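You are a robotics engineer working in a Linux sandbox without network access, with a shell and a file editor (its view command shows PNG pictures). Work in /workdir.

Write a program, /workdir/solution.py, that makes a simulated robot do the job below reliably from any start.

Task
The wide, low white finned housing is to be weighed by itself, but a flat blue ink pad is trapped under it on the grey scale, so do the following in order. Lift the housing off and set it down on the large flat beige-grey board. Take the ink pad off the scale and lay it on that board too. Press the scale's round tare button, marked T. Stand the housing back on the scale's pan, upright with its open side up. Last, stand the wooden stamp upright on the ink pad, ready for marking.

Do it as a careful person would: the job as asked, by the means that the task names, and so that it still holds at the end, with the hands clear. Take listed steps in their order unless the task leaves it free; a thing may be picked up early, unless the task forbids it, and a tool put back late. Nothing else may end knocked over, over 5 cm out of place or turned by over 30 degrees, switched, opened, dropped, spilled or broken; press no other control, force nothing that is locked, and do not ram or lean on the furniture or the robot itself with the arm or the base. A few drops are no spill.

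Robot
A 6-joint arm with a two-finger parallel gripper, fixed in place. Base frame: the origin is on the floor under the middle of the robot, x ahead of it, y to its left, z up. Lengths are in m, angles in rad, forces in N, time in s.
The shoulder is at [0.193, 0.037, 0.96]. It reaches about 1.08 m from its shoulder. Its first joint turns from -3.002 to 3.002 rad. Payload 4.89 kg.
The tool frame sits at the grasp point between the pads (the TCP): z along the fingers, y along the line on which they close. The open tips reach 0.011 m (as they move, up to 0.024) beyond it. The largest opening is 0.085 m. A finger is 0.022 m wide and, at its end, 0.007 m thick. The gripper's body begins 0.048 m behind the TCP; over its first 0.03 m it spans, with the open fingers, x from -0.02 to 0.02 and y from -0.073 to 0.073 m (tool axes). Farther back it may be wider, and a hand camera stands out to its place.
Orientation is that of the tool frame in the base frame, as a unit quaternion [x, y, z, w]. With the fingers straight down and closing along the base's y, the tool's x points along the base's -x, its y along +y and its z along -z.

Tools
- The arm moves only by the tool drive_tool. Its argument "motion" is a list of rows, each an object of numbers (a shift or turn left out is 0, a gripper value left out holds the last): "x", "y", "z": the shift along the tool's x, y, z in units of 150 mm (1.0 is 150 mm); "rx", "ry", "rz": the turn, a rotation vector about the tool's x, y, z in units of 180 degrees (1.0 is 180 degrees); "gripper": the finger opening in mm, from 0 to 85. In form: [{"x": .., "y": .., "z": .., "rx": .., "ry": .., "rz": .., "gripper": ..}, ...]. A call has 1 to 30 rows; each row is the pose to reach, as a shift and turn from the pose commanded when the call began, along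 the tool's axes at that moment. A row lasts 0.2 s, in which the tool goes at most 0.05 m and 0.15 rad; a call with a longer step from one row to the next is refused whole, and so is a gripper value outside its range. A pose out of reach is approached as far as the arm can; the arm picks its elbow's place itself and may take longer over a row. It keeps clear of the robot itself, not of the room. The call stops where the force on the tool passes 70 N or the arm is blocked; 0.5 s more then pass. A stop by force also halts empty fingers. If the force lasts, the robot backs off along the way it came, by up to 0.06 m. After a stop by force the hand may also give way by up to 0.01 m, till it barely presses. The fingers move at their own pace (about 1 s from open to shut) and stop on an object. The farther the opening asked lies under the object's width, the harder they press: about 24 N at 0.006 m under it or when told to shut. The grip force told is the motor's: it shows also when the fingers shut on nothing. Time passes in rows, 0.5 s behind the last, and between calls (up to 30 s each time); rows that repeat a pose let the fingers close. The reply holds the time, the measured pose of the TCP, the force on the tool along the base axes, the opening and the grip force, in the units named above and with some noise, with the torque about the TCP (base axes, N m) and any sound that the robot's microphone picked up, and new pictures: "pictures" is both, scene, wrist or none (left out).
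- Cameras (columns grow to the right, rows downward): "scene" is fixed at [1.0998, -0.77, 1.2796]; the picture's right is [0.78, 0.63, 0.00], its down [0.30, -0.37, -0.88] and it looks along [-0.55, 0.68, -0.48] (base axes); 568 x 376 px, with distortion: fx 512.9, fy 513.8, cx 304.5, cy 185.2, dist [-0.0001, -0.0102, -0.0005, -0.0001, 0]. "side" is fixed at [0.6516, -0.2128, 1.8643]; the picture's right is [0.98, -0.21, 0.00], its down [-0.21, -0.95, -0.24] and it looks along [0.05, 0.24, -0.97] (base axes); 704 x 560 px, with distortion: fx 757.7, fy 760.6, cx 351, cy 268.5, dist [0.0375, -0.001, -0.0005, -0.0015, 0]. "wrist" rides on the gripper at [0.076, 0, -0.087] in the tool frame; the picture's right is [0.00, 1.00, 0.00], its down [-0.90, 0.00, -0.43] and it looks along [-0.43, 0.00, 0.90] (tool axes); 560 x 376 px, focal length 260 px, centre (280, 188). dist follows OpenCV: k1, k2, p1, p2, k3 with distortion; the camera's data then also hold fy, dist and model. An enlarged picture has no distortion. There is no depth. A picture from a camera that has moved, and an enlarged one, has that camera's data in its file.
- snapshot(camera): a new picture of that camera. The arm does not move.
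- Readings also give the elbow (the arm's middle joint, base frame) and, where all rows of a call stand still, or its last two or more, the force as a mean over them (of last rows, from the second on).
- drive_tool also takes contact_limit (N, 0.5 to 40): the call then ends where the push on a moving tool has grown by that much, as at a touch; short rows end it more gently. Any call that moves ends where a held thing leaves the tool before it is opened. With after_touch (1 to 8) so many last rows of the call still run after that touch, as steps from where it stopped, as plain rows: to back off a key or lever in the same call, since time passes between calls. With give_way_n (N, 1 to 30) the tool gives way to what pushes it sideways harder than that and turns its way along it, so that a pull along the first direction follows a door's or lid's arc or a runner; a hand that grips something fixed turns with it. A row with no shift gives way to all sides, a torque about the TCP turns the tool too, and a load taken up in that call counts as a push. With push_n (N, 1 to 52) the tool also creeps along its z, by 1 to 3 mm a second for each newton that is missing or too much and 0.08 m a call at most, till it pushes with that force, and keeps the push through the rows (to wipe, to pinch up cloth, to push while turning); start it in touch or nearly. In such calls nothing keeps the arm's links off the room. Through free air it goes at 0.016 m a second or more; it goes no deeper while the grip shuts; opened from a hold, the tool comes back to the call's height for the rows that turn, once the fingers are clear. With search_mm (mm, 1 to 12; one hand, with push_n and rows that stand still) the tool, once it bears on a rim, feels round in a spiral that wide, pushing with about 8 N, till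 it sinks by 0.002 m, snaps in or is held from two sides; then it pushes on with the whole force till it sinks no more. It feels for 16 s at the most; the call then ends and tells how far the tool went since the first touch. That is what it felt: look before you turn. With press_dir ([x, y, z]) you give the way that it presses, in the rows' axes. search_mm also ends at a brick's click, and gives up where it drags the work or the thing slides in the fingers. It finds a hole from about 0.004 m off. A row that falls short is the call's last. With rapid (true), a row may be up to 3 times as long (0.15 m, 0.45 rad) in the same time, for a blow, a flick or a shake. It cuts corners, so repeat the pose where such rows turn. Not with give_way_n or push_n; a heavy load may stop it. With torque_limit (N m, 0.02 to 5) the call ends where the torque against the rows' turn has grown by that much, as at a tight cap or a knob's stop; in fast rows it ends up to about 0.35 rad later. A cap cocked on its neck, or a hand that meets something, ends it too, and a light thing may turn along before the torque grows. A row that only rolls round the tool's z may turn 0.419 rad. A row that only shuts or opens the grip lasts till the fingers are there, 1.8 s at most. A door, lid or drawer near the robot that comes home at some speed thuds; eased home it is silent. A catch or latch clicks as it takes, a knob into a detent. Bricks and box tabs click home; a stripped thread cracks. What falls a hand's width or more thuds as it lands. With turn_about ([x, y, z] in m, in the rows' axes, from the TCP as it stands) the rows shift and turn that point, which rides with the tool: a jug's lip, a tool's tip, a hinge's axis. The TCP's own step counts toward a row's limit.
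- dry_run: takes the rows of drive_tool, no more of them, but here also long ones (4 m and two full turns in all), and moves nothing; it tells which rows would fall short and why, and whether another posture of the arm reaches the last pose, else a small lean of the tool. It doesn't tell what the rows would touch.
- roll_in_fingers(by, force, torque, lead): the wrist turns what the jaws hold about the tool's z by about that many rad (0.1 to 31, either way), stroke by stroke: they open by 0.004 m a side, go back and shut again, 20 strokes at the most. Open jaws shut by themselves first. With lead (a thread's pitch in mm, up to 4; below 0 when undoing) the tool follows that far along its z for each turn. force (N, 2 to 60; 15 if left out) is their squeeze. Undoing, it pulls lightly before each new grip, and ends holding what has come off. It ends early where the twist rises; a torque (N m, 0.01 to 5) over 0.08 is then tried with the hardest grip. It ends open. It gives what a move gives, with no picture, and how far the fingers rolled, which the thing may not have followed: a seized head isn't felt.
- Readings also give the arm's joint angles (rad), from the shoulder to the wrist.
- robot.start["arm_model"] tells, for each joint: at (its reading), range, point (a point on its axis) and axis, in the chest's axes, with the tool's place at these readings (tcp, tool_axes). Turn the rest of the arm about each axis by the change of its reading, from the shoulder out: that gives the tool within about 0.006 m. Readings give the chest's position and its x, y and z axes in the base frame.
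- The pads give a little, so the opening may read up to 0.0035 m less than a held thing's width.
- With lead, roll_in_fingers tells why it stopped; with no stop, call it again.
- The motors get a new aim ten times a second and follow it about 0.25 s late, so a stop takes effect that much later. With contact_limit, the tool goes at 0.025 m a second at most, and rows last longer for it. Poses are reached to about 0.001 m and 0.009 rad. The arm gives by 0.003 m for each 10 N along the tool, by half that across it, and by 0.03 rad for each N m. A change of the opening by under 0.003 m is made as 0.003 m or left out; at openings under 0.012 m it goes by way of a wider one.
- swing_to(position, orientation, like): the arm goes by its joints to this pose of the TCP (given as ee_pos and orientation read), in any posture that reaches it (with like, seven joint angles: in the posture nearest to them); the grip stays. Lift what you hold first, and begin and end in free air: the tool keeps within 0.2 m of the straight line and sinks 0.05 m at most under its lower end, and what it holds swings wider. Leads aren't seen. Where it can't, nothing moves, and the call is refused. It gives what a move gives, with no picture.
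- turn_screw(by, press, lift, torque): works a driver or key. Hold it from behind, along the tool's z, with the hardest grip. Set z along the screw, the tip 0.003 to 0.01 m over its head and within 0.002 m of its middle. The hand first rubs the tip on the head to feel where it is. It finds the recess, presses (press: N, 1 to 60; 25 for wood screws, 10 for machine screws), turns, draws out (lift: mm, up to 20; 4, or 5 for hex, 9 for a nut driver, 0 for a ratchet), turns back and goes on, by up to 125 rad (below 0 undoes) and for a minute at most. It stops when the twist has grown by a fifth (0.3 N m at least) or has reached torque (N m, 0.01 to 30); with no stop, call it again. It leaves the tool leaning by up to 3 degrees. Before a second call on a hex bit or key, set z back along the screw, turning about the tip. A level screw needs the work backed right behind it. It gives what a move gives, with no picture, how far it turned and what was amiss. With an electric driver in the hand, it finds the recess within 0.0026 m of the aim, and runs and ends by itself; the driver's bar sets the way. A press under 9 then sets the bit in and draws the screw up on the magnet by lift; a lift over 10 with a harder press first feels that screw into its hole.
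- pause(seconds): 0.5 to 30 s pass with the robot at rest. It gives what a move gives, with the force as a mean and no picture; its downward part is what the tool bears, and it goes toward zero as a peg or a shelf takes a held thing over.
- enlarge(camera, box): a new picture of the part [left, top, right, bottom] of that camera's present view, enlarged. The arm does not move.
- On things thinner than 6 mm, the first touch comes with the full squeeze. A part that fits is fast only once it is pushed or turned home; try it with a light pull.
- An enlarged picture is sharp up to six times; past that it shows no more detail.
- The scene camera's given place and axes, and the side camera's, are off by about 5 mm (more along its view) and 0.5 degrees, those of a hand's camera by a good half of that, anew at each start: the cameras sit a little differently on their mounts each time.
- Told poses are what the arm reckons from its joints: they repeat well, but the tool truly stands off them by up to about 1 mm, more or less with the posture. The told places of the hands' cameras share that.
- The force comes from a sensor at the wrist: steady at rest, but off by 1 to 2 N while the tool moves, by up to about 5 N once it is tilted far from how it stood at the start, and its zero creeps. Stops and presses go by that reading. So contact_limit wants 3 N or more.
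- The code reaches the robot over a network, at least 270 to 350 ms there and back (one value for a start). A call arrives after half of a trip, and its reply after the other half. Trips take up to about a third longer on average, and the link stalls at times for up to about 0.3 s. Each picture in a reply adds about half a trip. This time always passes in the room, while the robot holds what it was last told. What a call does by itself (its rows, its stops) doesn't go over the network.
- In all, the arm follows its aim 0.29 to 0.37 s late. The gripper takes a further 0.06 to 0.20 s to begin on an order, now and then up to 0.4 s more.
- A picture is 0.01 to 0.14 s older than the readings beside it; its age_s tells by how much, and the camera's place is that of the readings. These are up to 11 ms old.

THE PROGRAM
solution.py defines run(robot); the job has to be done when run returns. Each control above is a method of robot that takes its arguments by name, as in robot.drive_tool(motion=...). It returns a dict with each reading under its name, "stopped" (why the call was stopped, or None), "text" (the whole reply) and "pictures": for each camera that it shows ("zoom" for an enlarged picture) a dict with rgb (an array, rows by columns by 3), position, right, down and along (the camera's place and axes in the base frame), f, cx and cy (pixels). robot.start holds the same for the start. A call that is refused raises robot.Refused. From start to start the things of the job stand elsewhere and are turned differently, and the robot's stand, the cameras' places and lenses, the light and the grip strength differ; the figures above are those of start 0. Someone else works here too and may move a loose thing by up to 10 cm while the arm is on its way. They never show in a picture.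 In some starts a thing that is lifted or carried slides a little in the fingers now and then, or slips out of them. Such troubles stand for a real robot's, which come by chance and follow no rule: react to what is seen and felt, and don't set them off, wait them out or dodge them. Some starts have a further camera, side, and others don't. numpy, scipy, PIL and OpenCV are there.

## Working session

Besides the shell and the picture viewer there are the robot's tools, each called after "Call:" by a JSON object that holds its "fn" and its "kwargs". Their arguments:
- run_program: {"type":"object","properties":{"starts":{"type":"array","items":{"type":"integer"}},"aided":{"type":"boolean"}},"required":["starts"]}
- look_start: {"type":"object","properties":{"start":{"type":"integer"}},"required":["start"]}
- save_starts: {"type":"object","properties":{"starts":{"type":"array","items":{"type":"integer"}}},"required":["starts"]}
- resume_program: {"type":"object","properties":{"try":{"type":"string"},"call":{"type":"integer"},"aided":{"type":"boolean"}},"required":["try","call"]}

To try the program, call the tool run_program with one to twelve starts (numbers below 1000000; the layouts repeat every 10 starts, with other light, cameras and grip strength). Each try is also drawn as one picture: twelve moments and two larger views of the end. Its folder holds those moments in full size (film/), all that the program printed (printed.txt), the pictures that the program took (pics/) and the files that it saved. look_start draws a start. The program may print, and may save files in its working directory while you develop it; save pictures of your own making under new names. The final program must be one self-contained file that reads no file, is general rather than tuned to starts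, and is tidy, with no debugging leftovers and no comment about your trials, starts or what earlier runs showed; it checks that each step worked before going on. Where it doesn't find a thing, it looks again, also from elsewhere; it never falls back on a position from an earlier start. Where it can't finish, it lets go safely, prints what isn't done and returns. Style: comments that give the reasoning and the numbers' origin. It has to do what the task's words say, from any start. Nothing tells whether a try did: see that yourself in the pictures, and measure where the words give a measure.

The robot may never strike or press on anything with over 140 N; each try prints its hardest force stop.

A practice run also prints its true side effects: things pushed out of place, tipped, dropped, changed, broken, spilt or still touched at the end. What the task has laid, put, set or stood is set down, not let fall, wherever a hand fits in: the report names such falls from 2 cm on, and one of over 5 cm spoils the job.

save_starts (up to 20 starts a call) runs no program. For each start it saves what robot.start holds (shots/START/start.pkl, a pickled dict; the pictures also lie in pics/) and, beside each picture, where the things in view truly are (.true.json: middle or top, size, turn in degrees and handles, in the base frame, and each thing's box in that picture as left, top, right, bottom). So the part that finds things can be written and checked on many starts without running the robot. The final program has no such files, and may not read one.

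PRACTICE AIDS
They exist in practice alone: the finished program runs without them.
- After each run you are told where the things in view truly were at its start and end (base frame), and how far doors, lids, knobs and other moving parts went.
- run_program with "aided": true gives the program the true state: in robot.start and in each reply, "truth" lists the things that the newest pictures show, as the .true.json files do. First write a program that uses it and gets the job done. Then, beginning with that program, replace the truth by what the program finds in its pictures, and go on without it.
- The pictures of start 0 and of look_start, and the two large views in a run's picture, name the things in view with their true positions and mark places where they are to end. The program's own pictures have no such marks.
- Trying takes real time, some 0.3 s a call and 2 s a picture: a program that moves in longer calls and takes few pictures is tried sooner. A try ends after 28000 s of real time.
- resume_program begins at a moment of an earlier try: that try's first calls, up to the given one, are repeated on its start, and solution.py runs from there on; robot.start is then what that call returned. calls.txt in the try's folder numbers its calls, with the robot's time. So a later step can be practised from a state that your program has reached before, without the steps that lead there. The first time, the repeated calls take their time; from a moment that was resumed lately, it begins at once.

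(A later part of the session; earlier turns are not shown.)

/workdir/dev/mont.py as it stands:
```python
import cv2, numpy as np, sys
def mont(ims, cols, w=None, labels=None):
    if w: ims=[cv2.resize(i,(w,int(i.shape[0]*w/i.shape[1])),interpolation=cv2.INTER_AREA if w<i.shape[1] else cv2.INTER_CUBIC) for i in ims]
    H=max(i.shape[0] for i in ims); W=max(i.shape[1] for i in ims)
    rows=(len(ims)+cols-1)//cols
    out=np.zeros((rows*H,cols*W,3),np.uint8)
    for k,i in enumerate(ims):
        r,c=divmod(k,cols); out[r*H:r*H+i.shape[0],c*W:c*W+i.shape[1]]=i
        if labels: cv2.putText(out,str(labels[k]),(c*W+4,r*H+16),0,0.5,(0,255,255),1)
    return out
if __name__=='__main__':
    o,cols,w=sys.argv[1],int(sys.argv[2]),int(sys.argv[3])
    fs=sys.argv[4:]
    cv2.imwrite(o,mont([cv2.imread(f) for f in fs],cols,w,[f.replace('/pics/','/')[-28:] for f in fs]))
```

View /workdir/dev/out/sc.png

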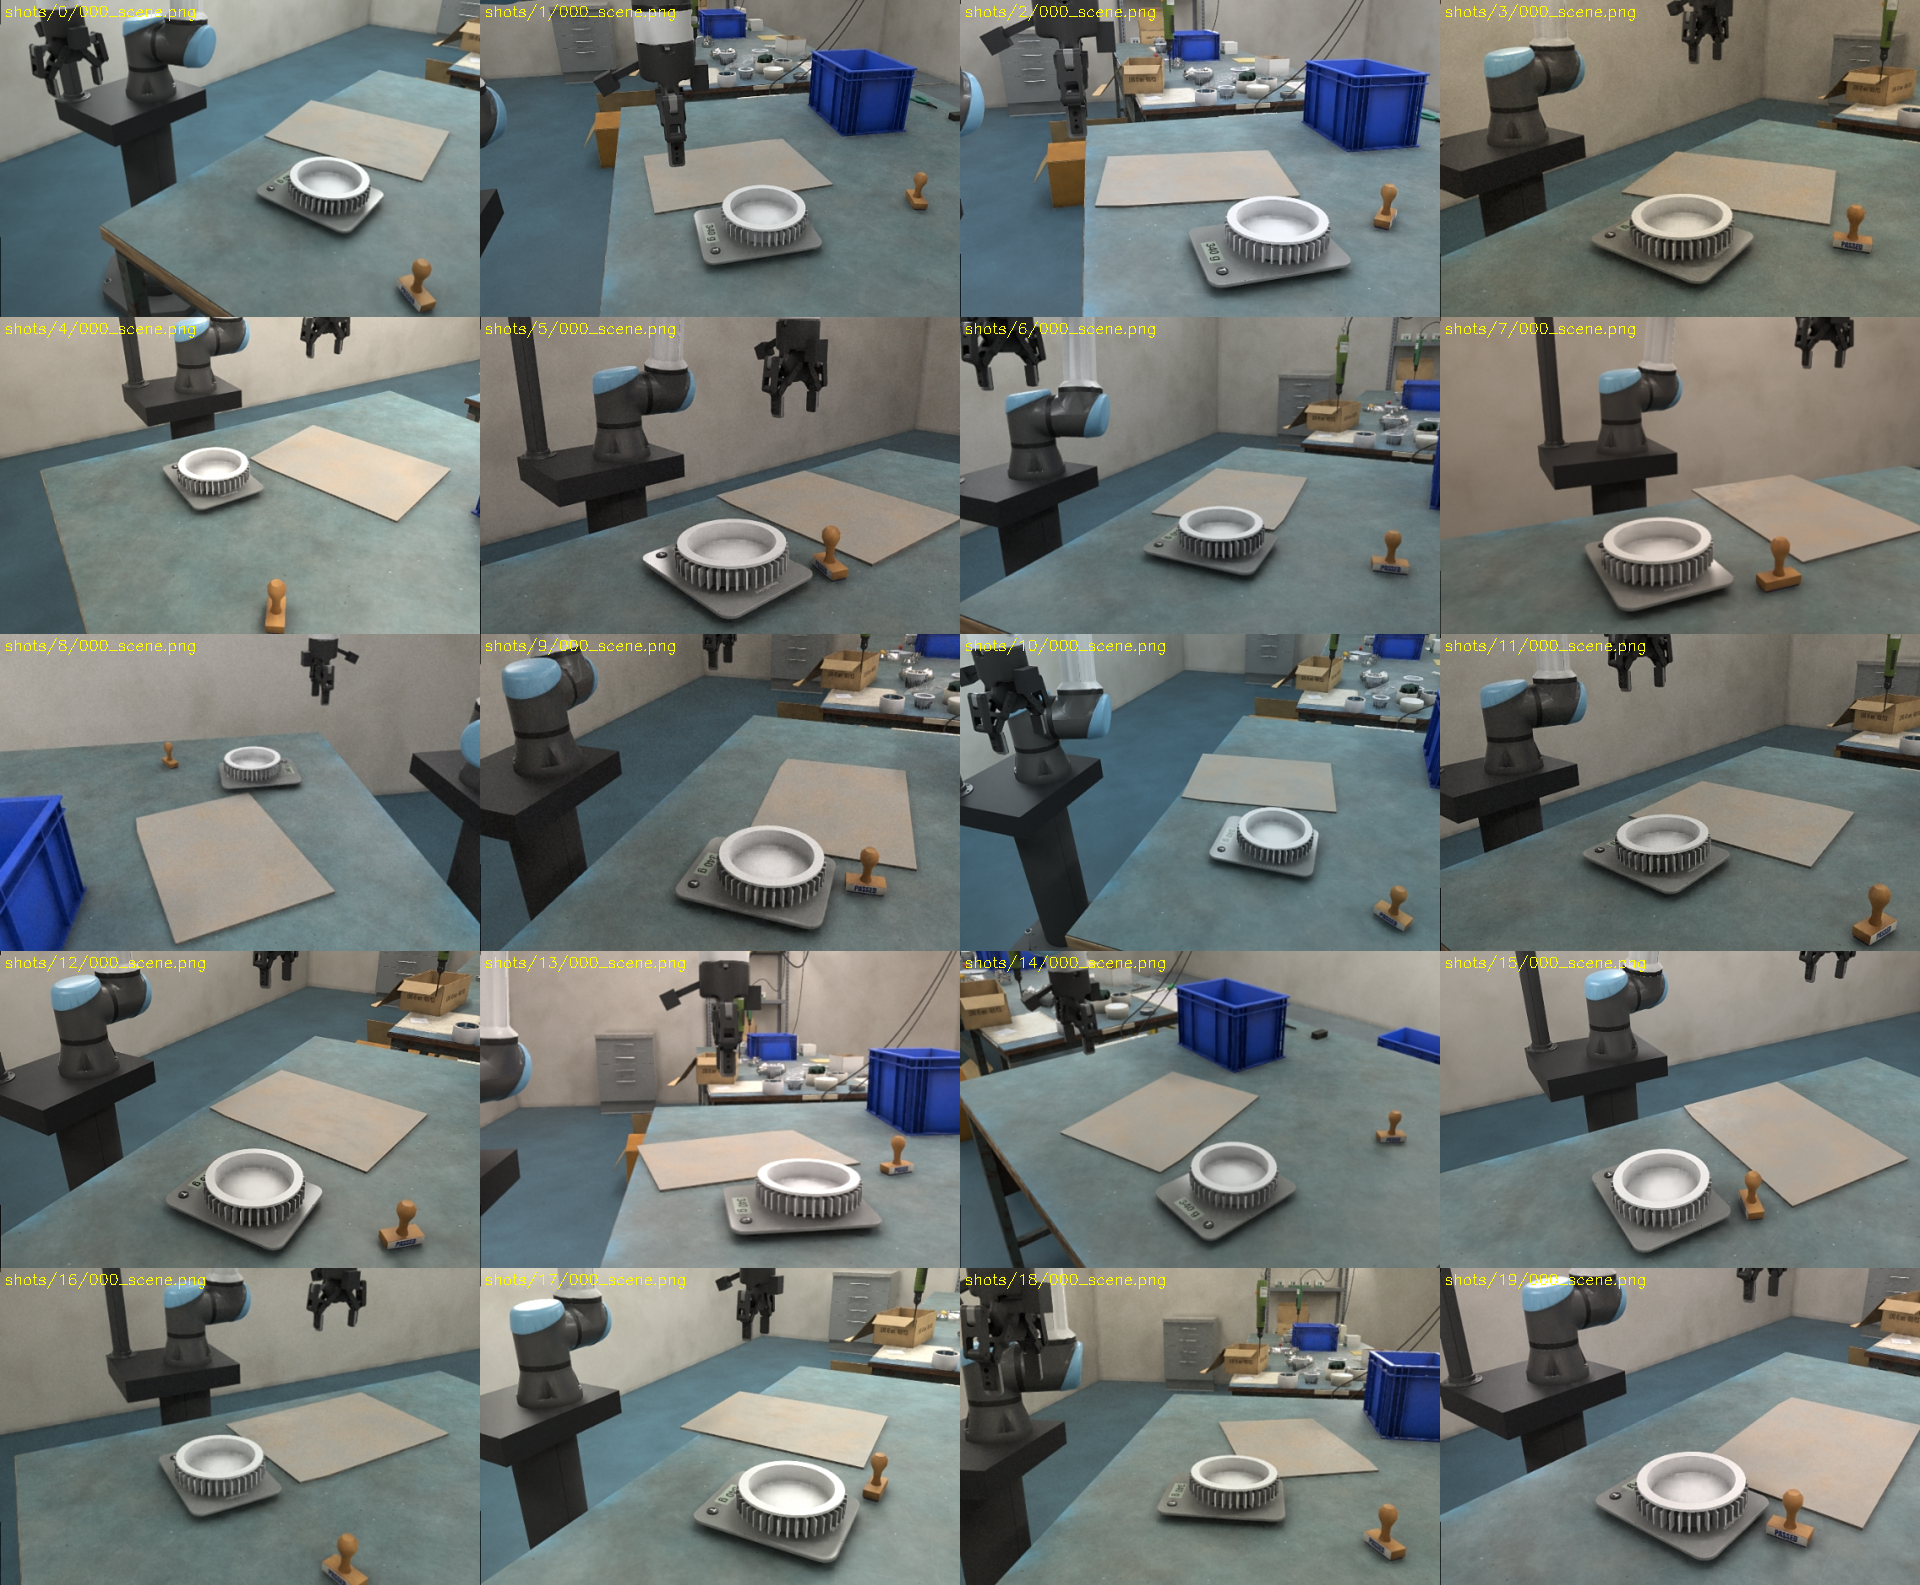

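View /workdir/dev/out/si.png

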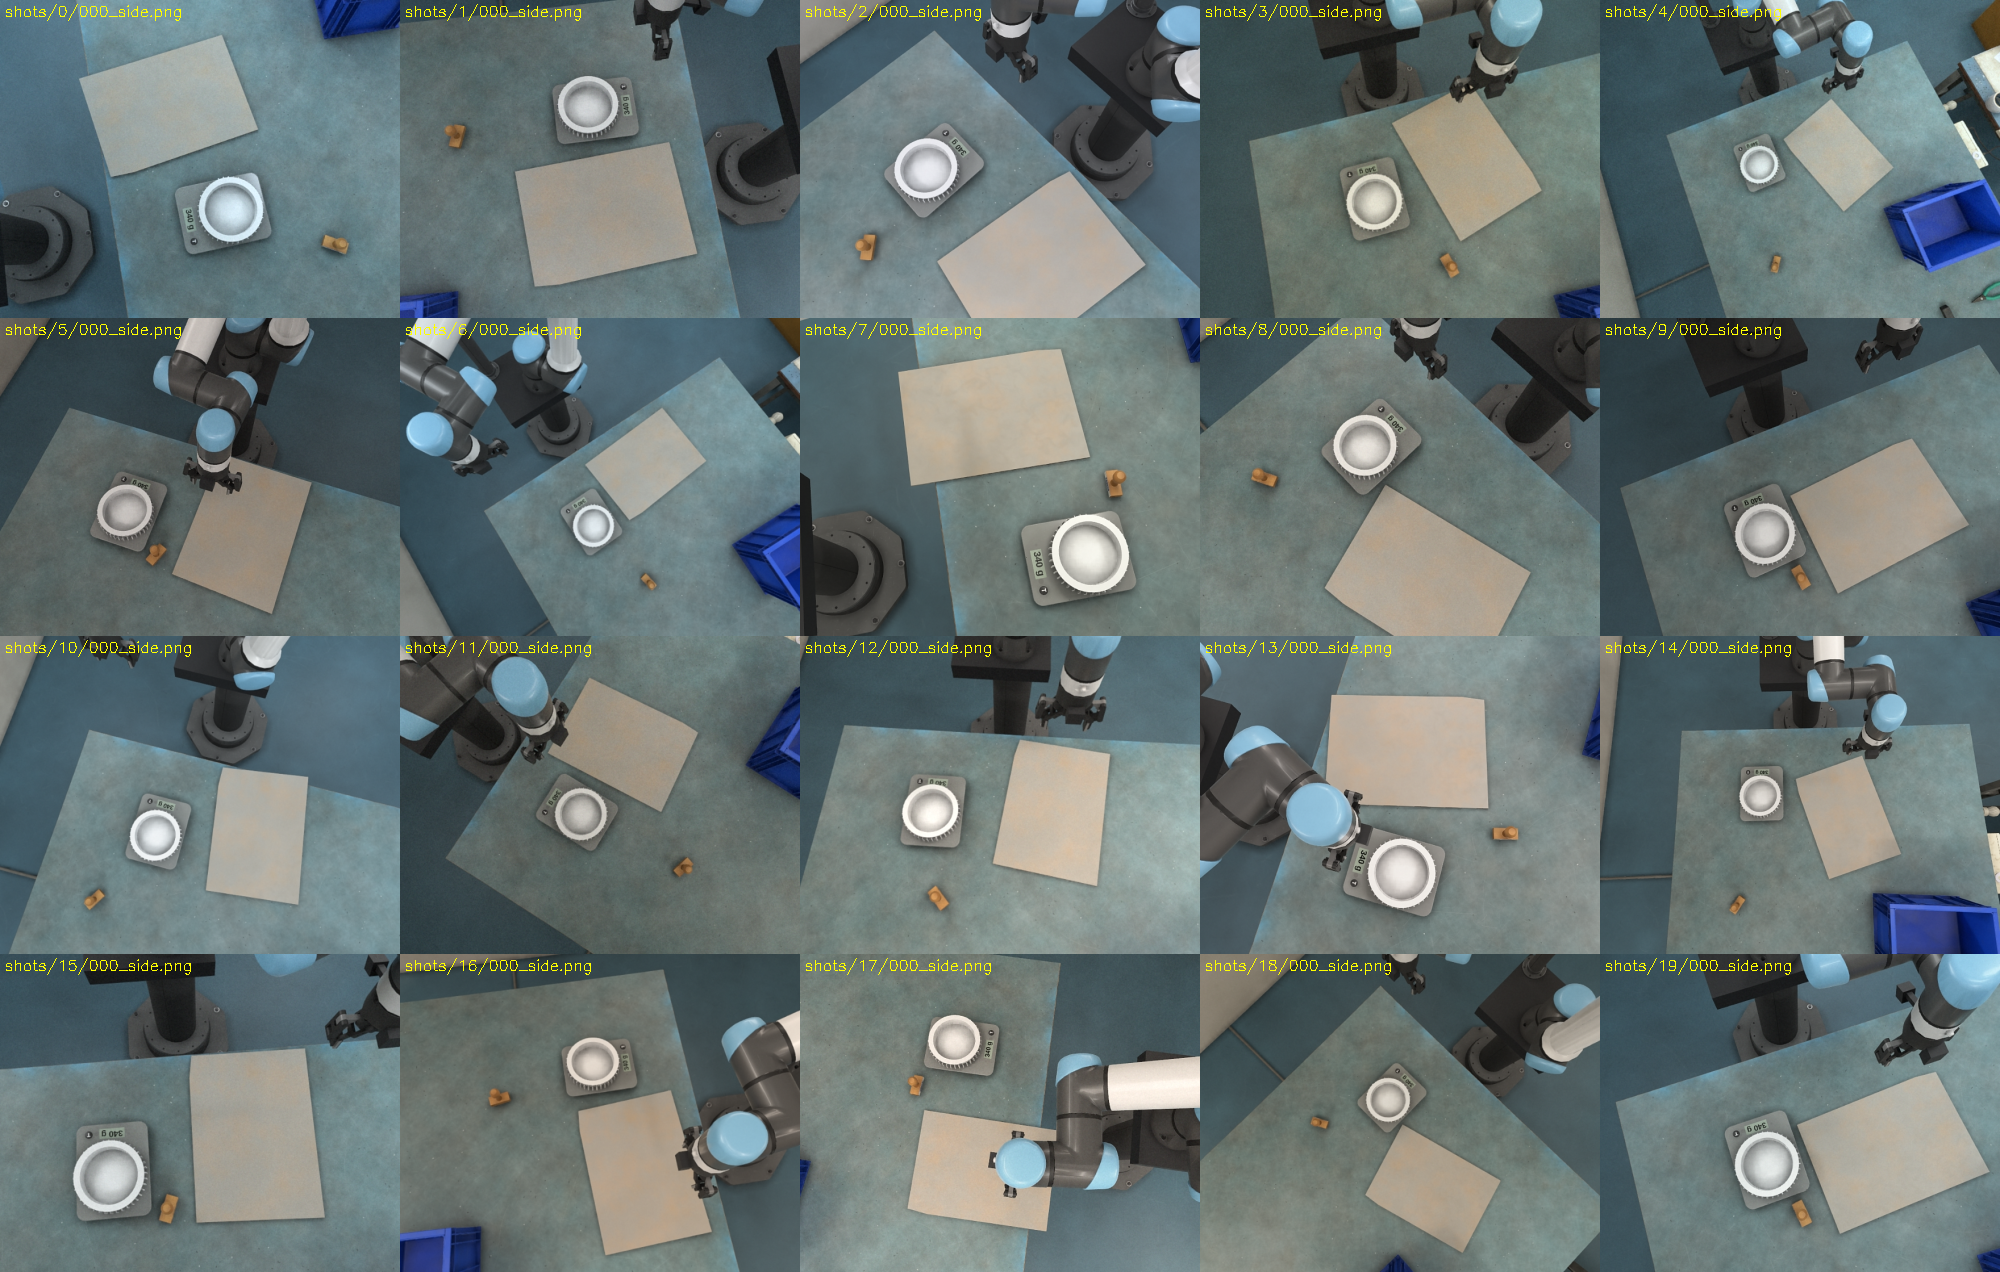

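View /workdir/dev/out/wr.png

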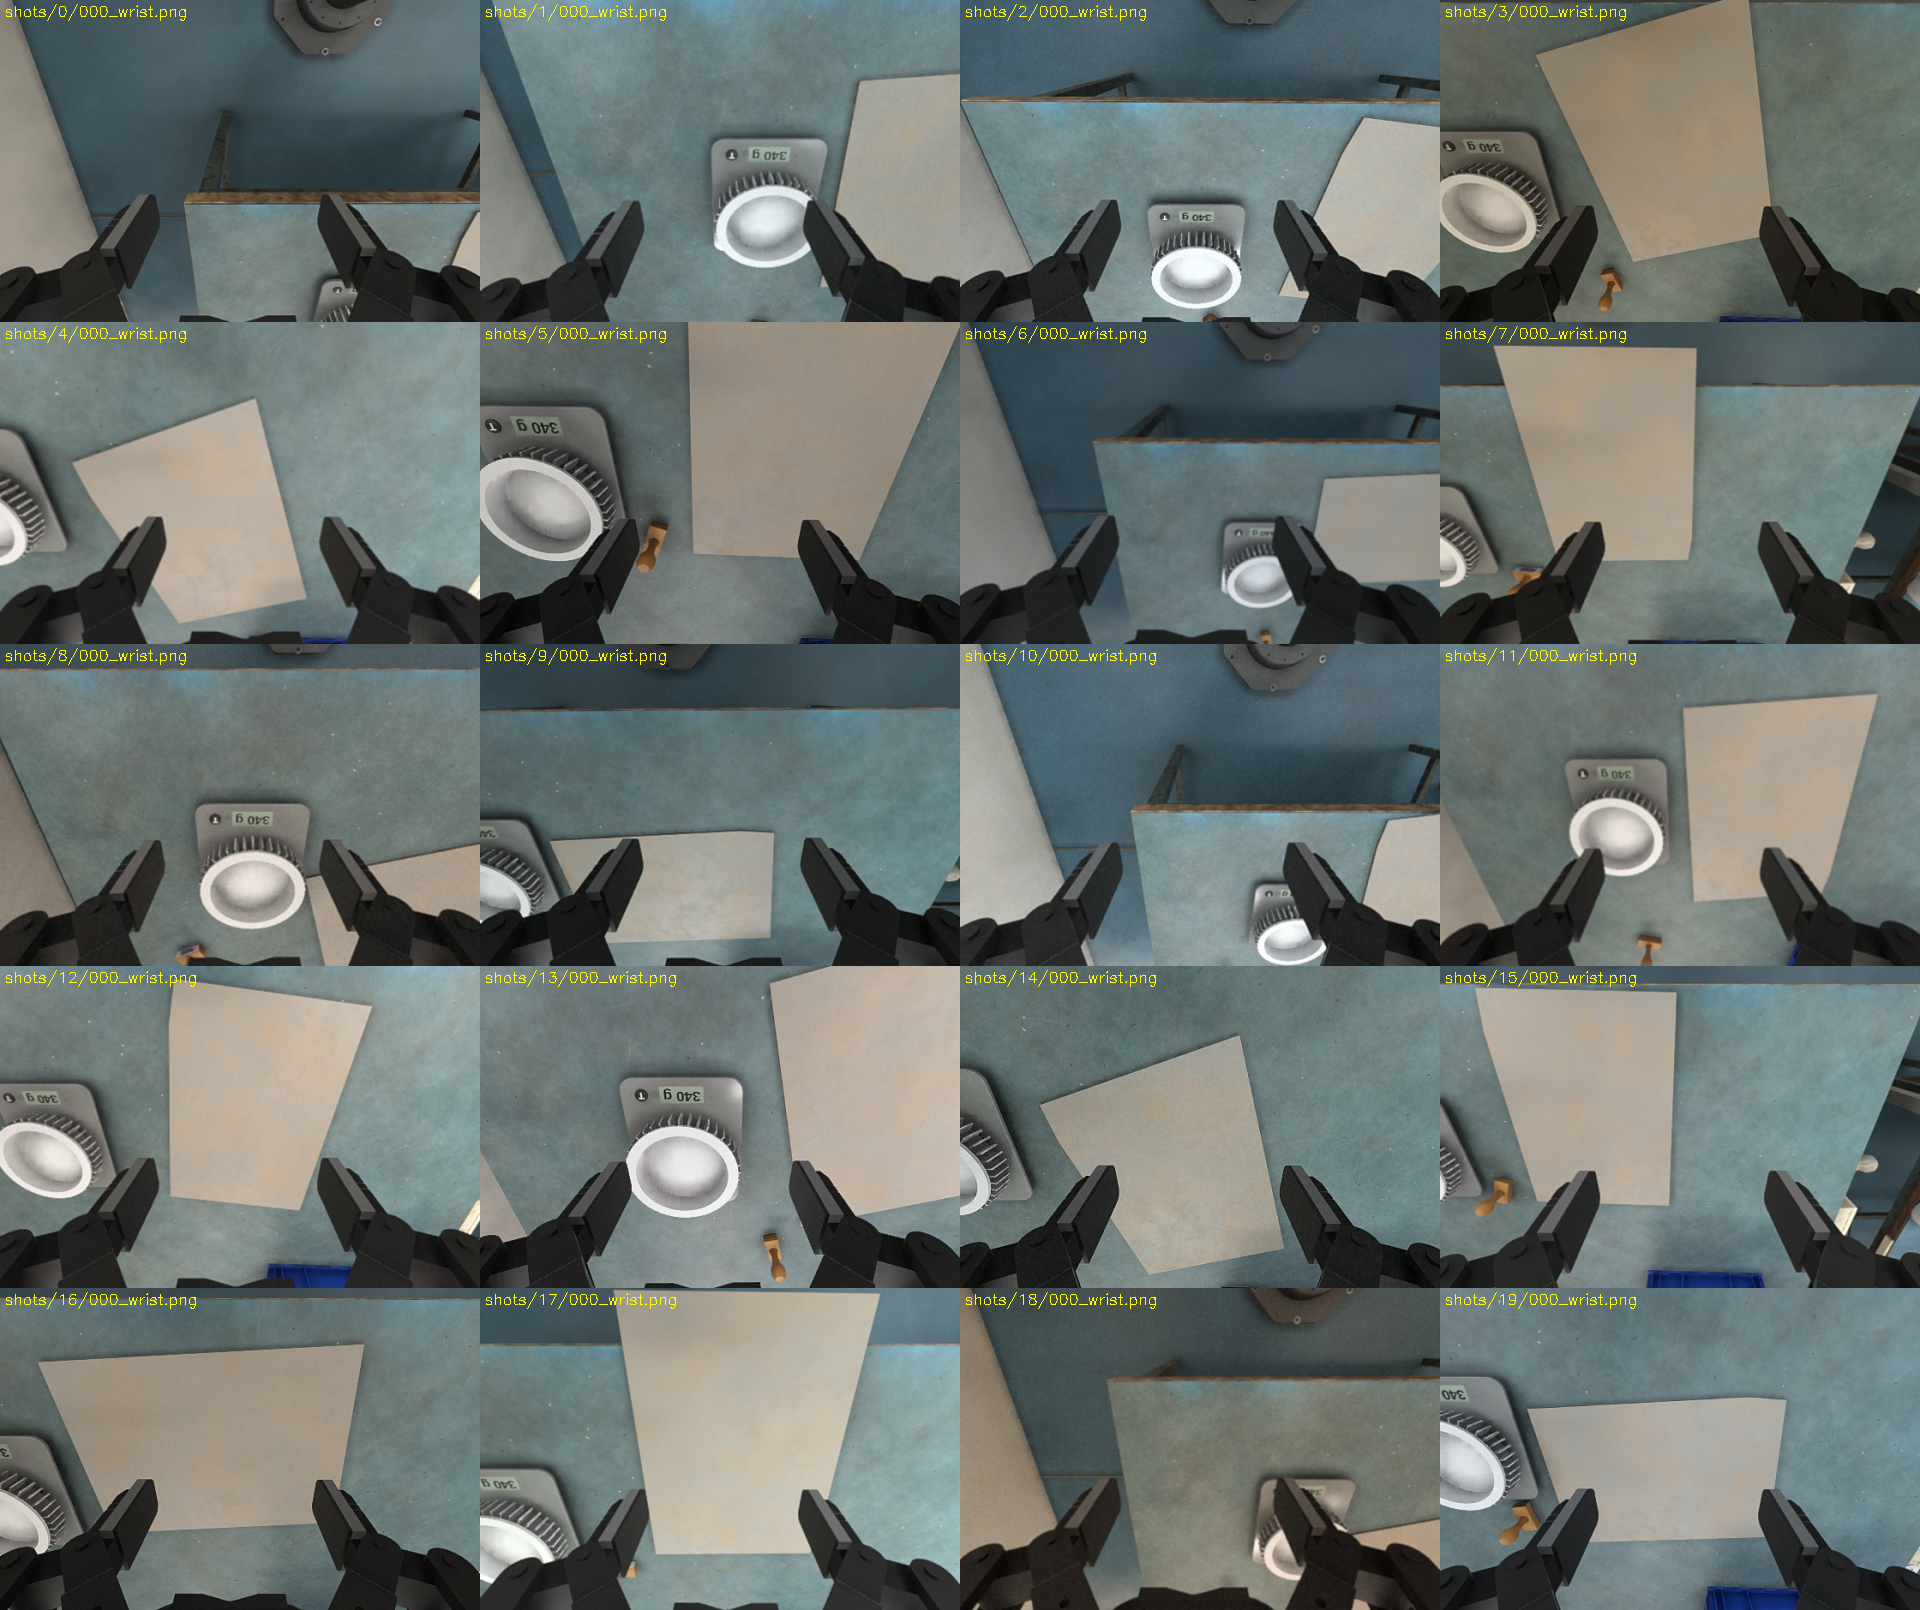

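```bash
cd /workdir; python3 -c "
import pickle,json,numpy as np
for s in range(20):
    d=pickle.load(open(f'shots/{s}/start.pkl','rb'))
    print(s,d['chest position'],d['chest axes'][0],d['joint angles'],d['arm_model']['point'][0])
"
cat > dev/base.py <<'E'
import numpy as np, cv2, pickle, time
from scipy.spatial.transform import Rotation as Rot

def tool_axes(yaw, lean=0.0):
    return Rot.from_euler('z', yaw).as_matrix() @ Rot.from_euler('y', np.pi - lean).as_matrix()

class Arm:
    def __init__(s, robot):
        s.robot = robot; s.r = robot.start; s.log=[]
    @property
    def p(s): return np.array(s.r['ee_pos'])
    @property
    def R(s): return Rot.from_quat(s.r['orientation']).as_matrix()
    def show(s, tag):
        r=s.r
        print(tag, 't=%.1f'%r['time'], r['ee_pos'], 'F', r['ft_force'], 'M', r['moment'], 'open', r['opening'], r['grasp_force'], 'stop', r['stopped'], {k:v for k,v in r.items() if k not in ('time','ee_pos','ft_force','moment','opening','grasp_force','stopped','text','pictures','truth','orientation','elbow','chest position','chest axes','arm_model')})
    def move(s, p, R=None, step=0.04, grip=None, tag='move', hold=0, **kw):
        R = s.R if R is None else R
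        for _ in range(10):
            p0, R0 = s.p, s.R
            d = R0.T @ (np.array(p) - p0); w = Rot.from_matrix(R0.T @ R).as_rotvec()
            n = max(1, int(np.ceil(max(np.linalg.norm(d)/step, np.linalg.norm(w)/0.13))))
            rows=[]
            for k in range(1, min(n,26)+1):
                a=d*k/n/0.15; b=w*k/n/np.pi
                row=dict(x=a[0],y=a[1],z=a[2],rx=b[0],ry=b[1],rz=b[2])
                row={k:float(v) for k,v in row.items()}
                if grip is not None: row['gripper']=grip
                rows.append(row)
            rows+= [rows[-1]]*hold
            s.r = s.robot.drive_tool(motion=rows, **kw)
            if n<=26 or s.r['stopped']: break
        s.show(tag)
        return s.r
    def grip(s, mm, n=3):
        s.r = s.robot.drive_tool(motion=[dict(gripper=mm)]*n); s.show('grip %g'%mm)
    def snap(s, cam='wrist', tag=''):
        r = s.robot.snapshot(camera=cam); s.log.append((tag,cam,r)); return r
    def zoom(s, cam, box, tag=''):
        r = s.robot.enlarge(camera=cam, box=box); s.log.append((tag,'zoom',r)); return r
    def save(s):
        pickle.dump(s.log, open('log.pkl','wb'))
def proj(pic, P):
    d=np.array(P)-pic['position']
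    z=d@pic['along']
    return np.array([pic['cx']+pic['f']*(d@pic['right'])/z, pic['cy']+pic.get('fy',pic['f'])*(d@pic['down'])/z])
def truth(r):
    t=r['truth']; t=t['things'] if isinstance(t,dict) else t
    return {o['name']:o for o in t}
E
cat > dev/ex1.py <<'E'
def run(robot):
    a=Arm(robot); T=truth(robot.start)
    H=np.array(T['wide downlight housing']['centre']); S=np.array(T['rubber stamp']['centre']); B=np.array(T['grey work board']['centre'])
    bt=np.array(T['kitchen scale tare button']['handles'][0])
    sc=robot.start['pictures']['scene']
    for P,w in ((H,70),(S,45)):
        u,v=proj(sc,P); a.zoom('scene',[int(u-w),int(v-w*.7),int(u+w),int(v+w*.7)])
    a.move([0.70,0,1.25],tool_axes(0,np.radians(-10))); a.snap(tag='survey')
    a.move([H[0]+0.03,H[1],0.98],tool_axes(0,0)); r=a.snap(tag='above housing')
    u,v=proj(r['pictures']['wrist'],H); r=a.zoom('wrist',[int(u-110),int(max(0,v-110)),int(u+110),int(v+110)])
    print(r['text']); print({k:(v if k!='rgb' else v.shape) for k,v in r['pictures']['zoom'].items()})
    # rim grasp on the +y side
    g=H+[0,0.07,0]
    a.move([g[0],g[1],0.87],tool_axes(0),grip=45); a.snap(tag='pre'); 
    a.move([g[0],g[1],0.78],tool_axes(0),step=0.005,contact_limit=5); a.snap(tag='down')
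    print(a.r['text'])
    a.move(a.p+[0,0,0.010],tool_axes(0))
    a.grip(0); a.snap(tag='gripped'); r=a.snap('scene')
    a.r=robot.pause(seconds=0.5); a.show('pause')
    a.move(a.p+[0,0,0.03],tool_axes(0),step=0.01,hold=3); r=a.snap('scene',tag='lifted'); print(truth(r)['wide downlight housing']); a.snap()
    u,v=proj(sc,H+[0,0.03,0.03]); w=90; a.zoom('scene',[int(u-w),int(v-w*.7),int(u+w),int(v+w*.7)])
    z=a.p[2]
    a.move([B[0]-0.05,B[1]+0.07,z],tool_axes(0),step=0.02,hold=3); r=a.snap('scene'); print(truth(r)['wide downlight housing'])
    for k in range(8):
        a.move(a.p-[0,0,0.008],tool_axes(0),step=0.004,contact_limit=4,hold=3)
        if a.r['stopped']: break
    r=a.snap('scene'); print(truth(r)['wide downlight housing'])
    a.grip(45); a.move(a.p+[0,0,0.1],tool_axes(0))
    a.move([H[0]+0.03,H[1],0.95],tool_axes(0,0),grip=85); r=a.snap(tag='above pad'); print(truth(r))
    u,v=proj(r['pictures']['wrist'],H-[0.02,0,0.02]); r=a.zoom('wrist',[int(u-130),int(max(0,v-120)),int(u+130),int(v+120)])
    u,v=proj(sc,H); w=70; a.zoom('scene',[int(u-w),int(v-w*.7),int(u+w),int(v+w*.7)])
    a.save()
E
cat dev/base.py dev/ex1.py > solution.py
```

```text
0 [-0.0001, 0.0001, 0.9599] [1.0, -0.0002, 0.0] [-1.297, -0.117, 0.0, 2.108, 1.993, 1.571, -1.297] [0.06, 0.0, 0.0]
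1 [-0.0001, -0.0001, 0.9598] [1.0, -0.0002, 0.0] [-0.627, 0.066, 0.0, 1.892, 1.958, 1.571, -0.627] [0.06, 0.0, 0.0]
2 [0.0, -0.0001, 0.9602] [1.0, 0.0, 0.0] [-0.853, -0.18, 0.0, 2.107, 1.927, 1.571, -0.853] [0.06, 0.0, 0.0]
3 [0.0001, 0.0, 0.9599] [1.0, -0.0002, 0.0] [0.037, 0.023, 0.0, 1.843, 1.868, 1.569, 0.037] [0.06, 0.0, 0.0]
4 [-0.0001, 0.0001, 0.9597] [1.0, -0.0002, 0.0] [0.108, 0.051, 0.0, 1.897, 1.948, 1.571, 0.11] [0.06, 0.0, 0.0]
5 [-0.0, 0.0, 0.9598] [1.0, -0.0002, 0.0] [-0.117, 0.183, 0.0, 1.796, 1.981, 1.571, -0.117] [0.06, 0.0, 0.0]
6 [0.0, -0.0, 0.96] [1.0, -0.0002, 0.0] [-1.1, -0.195, 0.0, 1.909, 1.716, 1.571, -1.1] [0.06, 0.0, 0.0]
7 [-0.0, 0.0001, 0.96] [1.0, -0.0002, 0.0] [0.394, 0.154, 0.0, 1.625, 1.78, 1.571, 0.394] [0.06, 0.0, 0.0]
8 [-0.0001, 0.0, 0.96] [1.0, 0.0, 0.0] [-0.817, -0.045, 0.0, 2.039, 1.995, 1.571, -0.817] [0.06, 0.0, 0.0]
9 [0.0001, 0.0002, 0.9602] [1.0, 0.0, 0.0] [0.197, -0.215, 0.0, 2.077, 1.862, 1.571, 0.199] [0.06, 0.0, 0.0]
10 [-0.0, -0.0001, 0.96] [1.0, -0.0002, 0.0] [-1.192, -0.225, 0.0, 1.993, 1.77, 1.573, -1.192] [0.06, 0.0, 0.0]
11 [0.0, 0.0001, 0.9601] [1.0, 0.0, 0.0] [-0.274, 0.0, 0.0, 1.796, 1.796, 1.571, -0.272] [0.06, 0.0, 0.0]
12 [0.0001, 0.0002, 0.9601] [1.0, -0.0002, 0.0] [-0.012, 0.003, 0.0, 1.785, 1.787, 1.571, -0.012] [0.06, 0.0, 0.0]
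13 [-0.0, 0.0, 0.9602] [1.0, 0.0, 0.0] [-0.475, 0.113, 0.0, 1.852, 1.965, 1.571, -0.475] [0.06, 0.0, 0.0]
14 [-0.0001, -0.0001, 0.9601] [1.0, -0.0002, 0.0] [0.042, 0.061, 0.0, 1.925, 1.988, 1.569, 0.042] [0.06, 0.0, 0.0]
15 [0.0001, 0.0, 0.96] [1.0, -0.0002, 0.0] [0.401, 0.182, 0.0, 1.564, 1.744, 1.573, 0.401] [0.06, 0.0, 0.0]
16 [0.0, 0.0, 0.9599] [1.0, -0.0002, 0.0] [0.154, 0.065, 0.0, 1.916, 1.981, 1.571, 0.154] [0.06, 0.0, 0.0]
17 [0.0, 0.0001, 0.96] [1.0, -0.0002, 0.0] [0.103, 0.075, 0.0, 1.937, 2.014, 1.571, 0.099] [0.06, 0.0, 0.0]
18 [0.0001, -0.0002, 0.96] [1.0, 0.0, 0.0] [-1.182, 0.052, 0.0, 1.827, 1.88, 1.571, -1.18] [0.06, 0.0, 0.0]
19 [-0.0002, -0.0001, 0.96] [1.0, -0.0002, 0.0] [0.003, 0.037, 0.0, 1.824, 1.859, 1.573, 0.005] [0.06, 0.0, 0.0]
```

Call:
{"fn": "run_program", "kwargs": {"starts": [3], "aided": true}}

```text
start 3: the program ran to its end; ended at 53 s after 36 calls; force stops 0; side effects: none; picture: runs/002_start3/film.png
truly, at the start (base frame, m): wide downlight housing middle [0.698, -0.16, 0.807], turned -90.0 degrees; grey work board middle [0.629, 0.147, 0.763], turned -166.0 degrees; kitchen scale tare button middle [0.594, -0.215, 0.779], slid to -0.0 (shut 0.0, open 0.002); kitchen scale pan top [0.698, -0.16, 0.778], turned -90.0 degrees; rubber stamp middle [0.921, 0.0, 0.797], turned 15.0 degrees; kitchen scale middle [0.68, -0.16, 0.769], turned -90.0 degrees
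truly, at the end (base frame, m): wide downlight housing middle [0.579, 0.147, 0.783], turned -92.0 degrees; grey work board middle [0.629, 0.147, 0.763], turned -166.0 degrees; ink pad middle [0.698, -0.16, 0.784], turned -90.0 degrees; kitchen scale tare button middle [0.594, -0.215, 0.779], slid to -0.0 (shut 0.0, open 0.002); kitchen scale pan top [0.698, -0.16, 0.778], turned -90.0 degrees; rubber stamp middle [0.921, 0.0, 0.797], turned 15.0 degrees; kitchen scale middle [0.68, -0.16, 0.769], turned -90.0 degrees
truly, parts that move: kitchen scale tare button slides from 0 (shut) to 2 (open) mm: -0 at the start, -0 to -0 on the way, -0 at the end
0.02] open 0.0183 42.0 stop stopped in row 3: the force on the tool changed by as much as was asked; the commanded pose now lies on the row's line, as far along as the tool got {'joint angles': [0.154, 0.454, 0.0, 1.96, 2.412, 1.567, 0.154], "joints allow a turn about the tool's z of": [2.793, -3.142], 'stopped in row 3': "the force on the tool changed by as much as was asked; the commanded pose now lies on the row's line, as far along as the tool got"}
{'name': 'wide downlight housing', 'centre': [0.579, 0.147, 0.786], 'size': [0.162, 0.162, 0.034], 'yaw': -92.0, 'tilt': 2, 'foot_top_z': [0.766, 0.807]}
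grip 45 t=46.9 [0.5796, 0.2171, 0.8072] F [0.2, 0.1, -0.7] M [0.0, 0.02, 0.01] open 0.0447 0.2 stop None {'mean force': [-0.1, -0.01, -0.92], 'joint angles': [0.152, 0.452, 0.0, 1.967, 2.426, 1.564, 0.152], "joints allow a turn about the tool's z of": [2.793, -3.142]}
move t=48.5 [0.5796, 0.2175, 0.9073] F [-0.6, 0.3, -0.5] M [-0.05, -0.09, -0.01] open 0.0447 0.1 stop None {'joint angles': [0.159, 0.29, 0.0, 1.871, 2.164, 1.576, 0.157], "joints allow a turn about the tool's z of": [2.793, -3.142]}
move t=51.7 [0.7277, -0.1609, 0.9488] F [-0.2, 0.7, -0.6] M [-0.12, -0.03, 0.0] open 0.0847 0.0 stop None {'joint angles': [-0.433, 0.511, 0.0, 1.424, 1.934, 1.569, -0.435], "joints allow a turn about the tool's z of": [3.491, -2.618]}
{'wide downlight housing': {'name': 'wide downlight housing', 'centre': [0.579, 0.147, 0.783], 'size': [0.162, 0.162, 0.034], 'yaw': -92.0, 'tilt': 0, 'foot_top_z': [0.766, 0.8]}, 'grey work board': {'name': 'grey work board', 'centre': [0.629, 0.147, 0.763], 'size': [0.418, 0.3, 0.006], 'yaw': -166.0, 'tilt': 0, 'foot_top_z': [0.76, 0.766]}, 'ink pad': {'name': 'ink pad', 'centre': [0.698, -0.16, 0.784], 'size': [0.1, 0.07, 0.012], 'yaw': -90.0, 'tilt': 0, 'foot_top_z': [0.778, 0.79]}, 'kitchen scale tare button': {'name': 'kitchen scale tare button', 'centre': [0.594, -0.215, 0.779], 'handles': [[0.594, -0.215, 0.78]], 'moves': 'slides', 'axis': [0.0, 0.0, -1.0], 'now': -0.0, 'shut_open': [0.0, 0.002]}, 'kitchen scale pan': {'name': 'kitchen scale pan', 'top': [0.698, -0.16, 0.778], 'size': [0.146, 0.14], 'yaw': -90.0}, 'rubber stamp': {'name': 'rubber stamp', 'centre': [0.921, 0.0, 0.797], 'size': [0.06, 0.028, 0.074], 'yaw': 15.0, 'tilt': 0, 'foot_top_z': [0.76, 0.834]}, 'kitchen scale': {'name': 'kitchen scale', 'centre': [0.68, -0.16, 0.769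], 'size': [0.17, 0.22, 0.018], 'yaw': -90.0, 'tilt': 0, 'foot_top_z': [0.76, 0.778]}}
```

```bash
cd /workdir/runs/002_start3; ls . pics; cut -c1-260 printed.txt | sed "s/{'joint angles.*//"; cat calls.txt | head -40 | cut -c1-150
```

```text
.:
calls.txt
film
film.png
log.pkl
pics
printed.txt
solution.py

pics:
000_scene.json
000_scene.png
000_side.json
000_side.png
000_wrist.json
000_wrist.png
001_zoom.json
001_zoom.png
002_zoom.json
002_zoom.png
004_wrist.json
004_wrist.png
007_wrist.json
007_wrist.png
008_zoom.json
008_zoom.png
010_wrist.json
010_wrist.png
013_wrist.json
013_wrist.png
016_wrist.json
016_wrist.png
017_scene.json
017_scene.png
020_scene.json
020_scene.png
021_wrist.json
021_wrist.png
022_zoom.json
022_zoom.png
025_scene.json
025_scene.png
035_scene.json
035_scene.png
040_wrist.json
040_wrist.png
041_zoom.json
041_zoom.png
042_zoom.json
042_zoom.png
move t=3.7 [0.7, -0.0002, 1.2503] F [-0.1, 0.1, -0.9] M [-0.03, 0.01, -0.02] open 0.0853 0.0 stop None 
move t=6.8 [0.7287, -0.1596, 0.9792] F [-0.8, 0.1, 0.2] M [-0.03, -0.11, 0.01] open 0.0853 0.1 stop None 
1.71 times; it has an f, cx and cy of its own
{'position': array([ 0.6519, -0.1604,  1.066 ]), 'right': array([-3.0e-04,  1.0e+00,  3.8e-03]), 'down': array([ 0.9023, -0.0013,  0.4311]), 'along': array([ 0.4311,  0.0036, -0.9023]), 'f': 444.2, 'cx': 281.7, 'cy': 311.1, 'age_s': 0.114, 'rgb': (376, 560, 3)
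move t=9.6 [0.6982, -0.0897, 0.8697] F [-0.1, 0.0, 0.0] M [0.01, -0.04, 0.01] open 0.0452 0.0 stop None 
move t=13.5 [0.6979, -0.0902, 0.8178] F [0.0, 1.2, 1.3] M [-0.06, -0.04, 0.01] open 0.0452 0.0 stop stopped in row 13: the force on the tool changed by as much as was asked; the commanded pose now lies on the row's line, as far along as the tool got {'joint an
time: 13.5
ee_pos: [0.6979, -0.0902, 0.8178]
orientation: [0.0, 1.0, -0.003, 0.002]
ft_force: [0.0, 1.2, 1.3]
moment: [-0.06, -0.04, 0.01]
opening: 0.0452
grasp_force: 0.0
joint angles: [-0.349, 0.579, 0.0, 1.705, 2.288, 1.574, -0.349]
elbow: [0.281, -0.0731, 1.3162]
joints allow a turn about the tool's z of: [3.316, -2.618]
chest position: [0.0001, 0.0, 0.9599]
chest axes: [[1.0, 0.0, 0.0], [0.0, 1.0, 0.0], [0.0, 0.0, 1.0]]
stopped in row 13: the force on the tool changed by as much as was asked; the commanded pose now lies on the row's line, as far along as the tool got
move t=15.2 [0.6977, -0.0905, 0.8275] F [-0.4, -0.3, -0.9] M [0.06, -0.06, -0.01] open 0.0452 0.0 stop None 
grip 0 t=17.6 [0.6977, -0.0904, 0.8272] F [-0.2, 0.0, -0.7] M [0.21, -0.04, 0.0] open 0.0183 42.6 stop None {'mean force': [-0.27, 0.0, -0.76], 'joint angles': [-0.354, 0.565, 0.0, 1.695, 2.257, 1.562, -0.354], "joints allow a turn about the tool's z of": [3.3
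pause t=20.0 [0.6978, -0.0905, 0.8272] F [-0.1, -0.1, -0.8] M [0.19, -0.03, 0.0] open 0.0183 42.8 stop None {'mean force': [-0.23, -0.08, -0.7], 'joint angles': [-0.353, 0.565, 0.0, 1.695, 2.257, 1.562, -0.354]}
move t=22.4 [0.6978, -0.0898, 0.8575] F [-0.2, -0.1, -3.5] M [0.21, -0.04, -0.01] open 0.0183 42.6 stop None {'mean force': [-0.08, -0.13, -3.41], 'joint angles': [-0.349, 0.524, 0.0, 1.67, 2.19, 1.573, -0.349], "joints allow a turn about the tool's z of": [3.
{'name': 'wide downlight housing', 'centre': [0.697, -0.161, 0.837], 'size': [0.162, 0.162, 0.034], 'yaw': -92.0, 'tilt': 3, 'foot_top_z': [0.816, 0.858]}
move t=28.9 [0.5796, 0.2168, 0.8575] F [0.5, -0.1, -3.7] M [0.2, 0.05, 0.0] open 0.0183 42.9 stop None {'mean force': [0.21, 0.22, -3.57], 'joint angles': [0.155, 0.365, 0.0, 1.92, 2.283, 1.571, 0.155], "joints allow a turn about the tool's z of": [2.793, -3.1
{'name': 'wide downlight housing', 'centre': [0.579, 0.146, 0.837], 'size': [0.162, 0.162, 0.034], 'yaw': -92.0, 'tilt': 3, 'foot_top_z': [0.816, 0.858]}
move t=31.7 [0.5796, 0.217, 0.8487] F [-0.4, 0.0, -3.0] M [0.2, -0.05, 0.02] open 0.0183 42.6 stop None {'mean force': [-0.42, 0.07, -2.86], 'joint angles': [0.157, 0.379, 0.0, 1.93, 2.311, 1.573, 0.157], "joints allow a turn about the tool's z of": [2.793, -3
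move t=33.9 [0.5794, 0.2173, 0.8414] F [-0.1, 0.4, -2.5] M [0.13, -0.03, 0.02] open 0.0183 42.6 stop None {'mean force': [0.09, 0.59, -2.51], 'joint angles': [0.157, 0.393, 0.0, 1.937, 2.33, 1.573, 0.157], "joints allow a turn about the tool's z of": [2.793, -
move t=36.1 [0.5803, 0.2171, 0.8327] F [-0.2, 0.0, -3.1] M [0.19, -0.04, 0.01] open 0.0183 42.9 stop None {'mean force': [-0.01, 0.04, -3.22], 'joint angles': [0.154, 0.407, 0.0, 1.944, 2.353, 1.567, 0.154], "joints allow a turn about the tool's z of": [2.793,
move t=38.3 [0.5804, 0.2173, 0.8253] F [-0.2, 0.2, -2.8] M [0.16, -0.05, 0.02] open 0.0183 43.0 stop None {'mean force': [-0.05, 0.21, -2.72], 'joint angles': [0.157, 0.422, 0.0, 1.944, 2.365, 1.573, 0.157], "joints allow a turn about the tool's z of": [2.793,
move t=40.5 [0.5802, 0.2172, 0.8177] F [-0.2, -0.1, -2.9] M [0.22, -0.03, 0.02] open 0.0183 42.7 stop None {'mean force': [-0.1, -0.23, -2.98], 'joint angles': [0.157, 0.436, 0.0, 1.95, 2.384, 1.573, 0.157], "joints allow a turn about the tool's z of": [2.793,
move t=42.6 [0.5797, 0.217, 0.8087] F [0.0, 0.1, -2.8] M [0.18, 0.0, 0.02] open 0.0183 43.2 stop None {'mean force': [-0.08, 0.06, -2.86], 'joint angles': [0.157, 0.452, 0.0, 1.958, 2.407, 1.573, 0.157], "joints allow a turn about the tool's z of": [2.793, -3.
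move t=44.2 [0.5796, 0.2171, 0.807] F [-0.3, 0.0, -2.9] M [0.2, -0.04, 0.02] open 0.0183 42.0 stop stopped in row 3: the force on the tool changed by as much as was asked; the commanded pose now lies on the row's line, as far along as the tool got {'joint angl
{'name': 'wide downlight housing', 'centre': [0.579, 0.147, 0.786], 'size': [0.162, 0.162, 0.034], 'yaw': -92.0, 'tilt': 2, 'foot_top_z': [0.766, 0.807]}
grip 45 t=46.9 [0.5796, 0.2171, 0.8072] F [0.2, 0.1, -0.7] M [0.0, 0.02, 0.01] open 0.0447 0.2 stop None {'mean force': [-0.1, -0.01, -0.92], 'joint angles': [0.152, 0.452, 0.0, 1.967, 2.426, 1.564, 0.152], "joints allow a turn about the tool's z of": [2.793, 
move t=48.5 [0.5796, 0.2175, 0.9073] F [-0.6, 0.3, -0.5] M [-0.05, -0.09, -0.01] open 0.0447 0.1 stop None 
move t=51.7 [0.7277, -0.1609, 0.9488] F [-0.2, 0.7, -0.6] M [-0.12, -0.03, 0.0] open 0.0847 0.0 stop None 
{'wide downlight housing': {'name': 'wide downlight housing', 'centre': [0.579, 0.147, 0.783], 'size': [0.162, 0.162, 0.034], 'yaw': -92.0, 'tilt': 0, 'foot_top_z': [0.766, 0.8]}, 'grey work board': {'name': 'grey work board', 'centre': [0.629, 0.147, 0.763], 
1 0.2 s enlarge
2 0.7 s enlarge
3 3.7 s drive_tool
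4 4.0 s snapshot
5 6.8 s drive_tool
6 7.1 s snapshot
7 7.6 s enlarge
8 9.6 s drive_tool
9 10.0 s snapshot
10 13.5 s drive_tool
11 13.9 s snapshot
12 15.2 s drive_tool
13 17.6 s drive_tool
14 18.0 s snapshot
15 18.5 s snapshot
16 20.0 s pause
17 22.4 s drive_tool
18 22.7 s snapshot
19 23.2 s snapshot
20 23.8 s enlarge
21 28.9 s drive_tool
22 29.3 s snapshot
23 31.7 s drive_tool
24 33.9 s drive_tool
25 36.1 s drive_tool
26 38.3 s drive_tool
27 40.5 s drive_tool
28 42.6 s drive_tool
29 44.2 s drive_tool
30 44.5 s snapshot
31 46.9 s drive_tool
32 48.5 s drive_tool
33 51.7 s drive_tool
34 52.0 s snapshot
35 52.5 s enlarge
36 53.0 s enlarge
```

```bash
cd /workdir; P=runs/002_start3/pics; python3 dev/mont.py dev/out/a.png 3 600 $P/001_zoom.png $P/002_zoom.png $P/004_wrist.png $P/007_wrist.png $P/008_zoom.png $P/010_wrist.png $P/013_wrist.png $P/016_wrist.png $P/022_zoom.png $P/040_wrist.png $P/041_zoom.png $P/042_zoom.png
```

```text
(no output)
```

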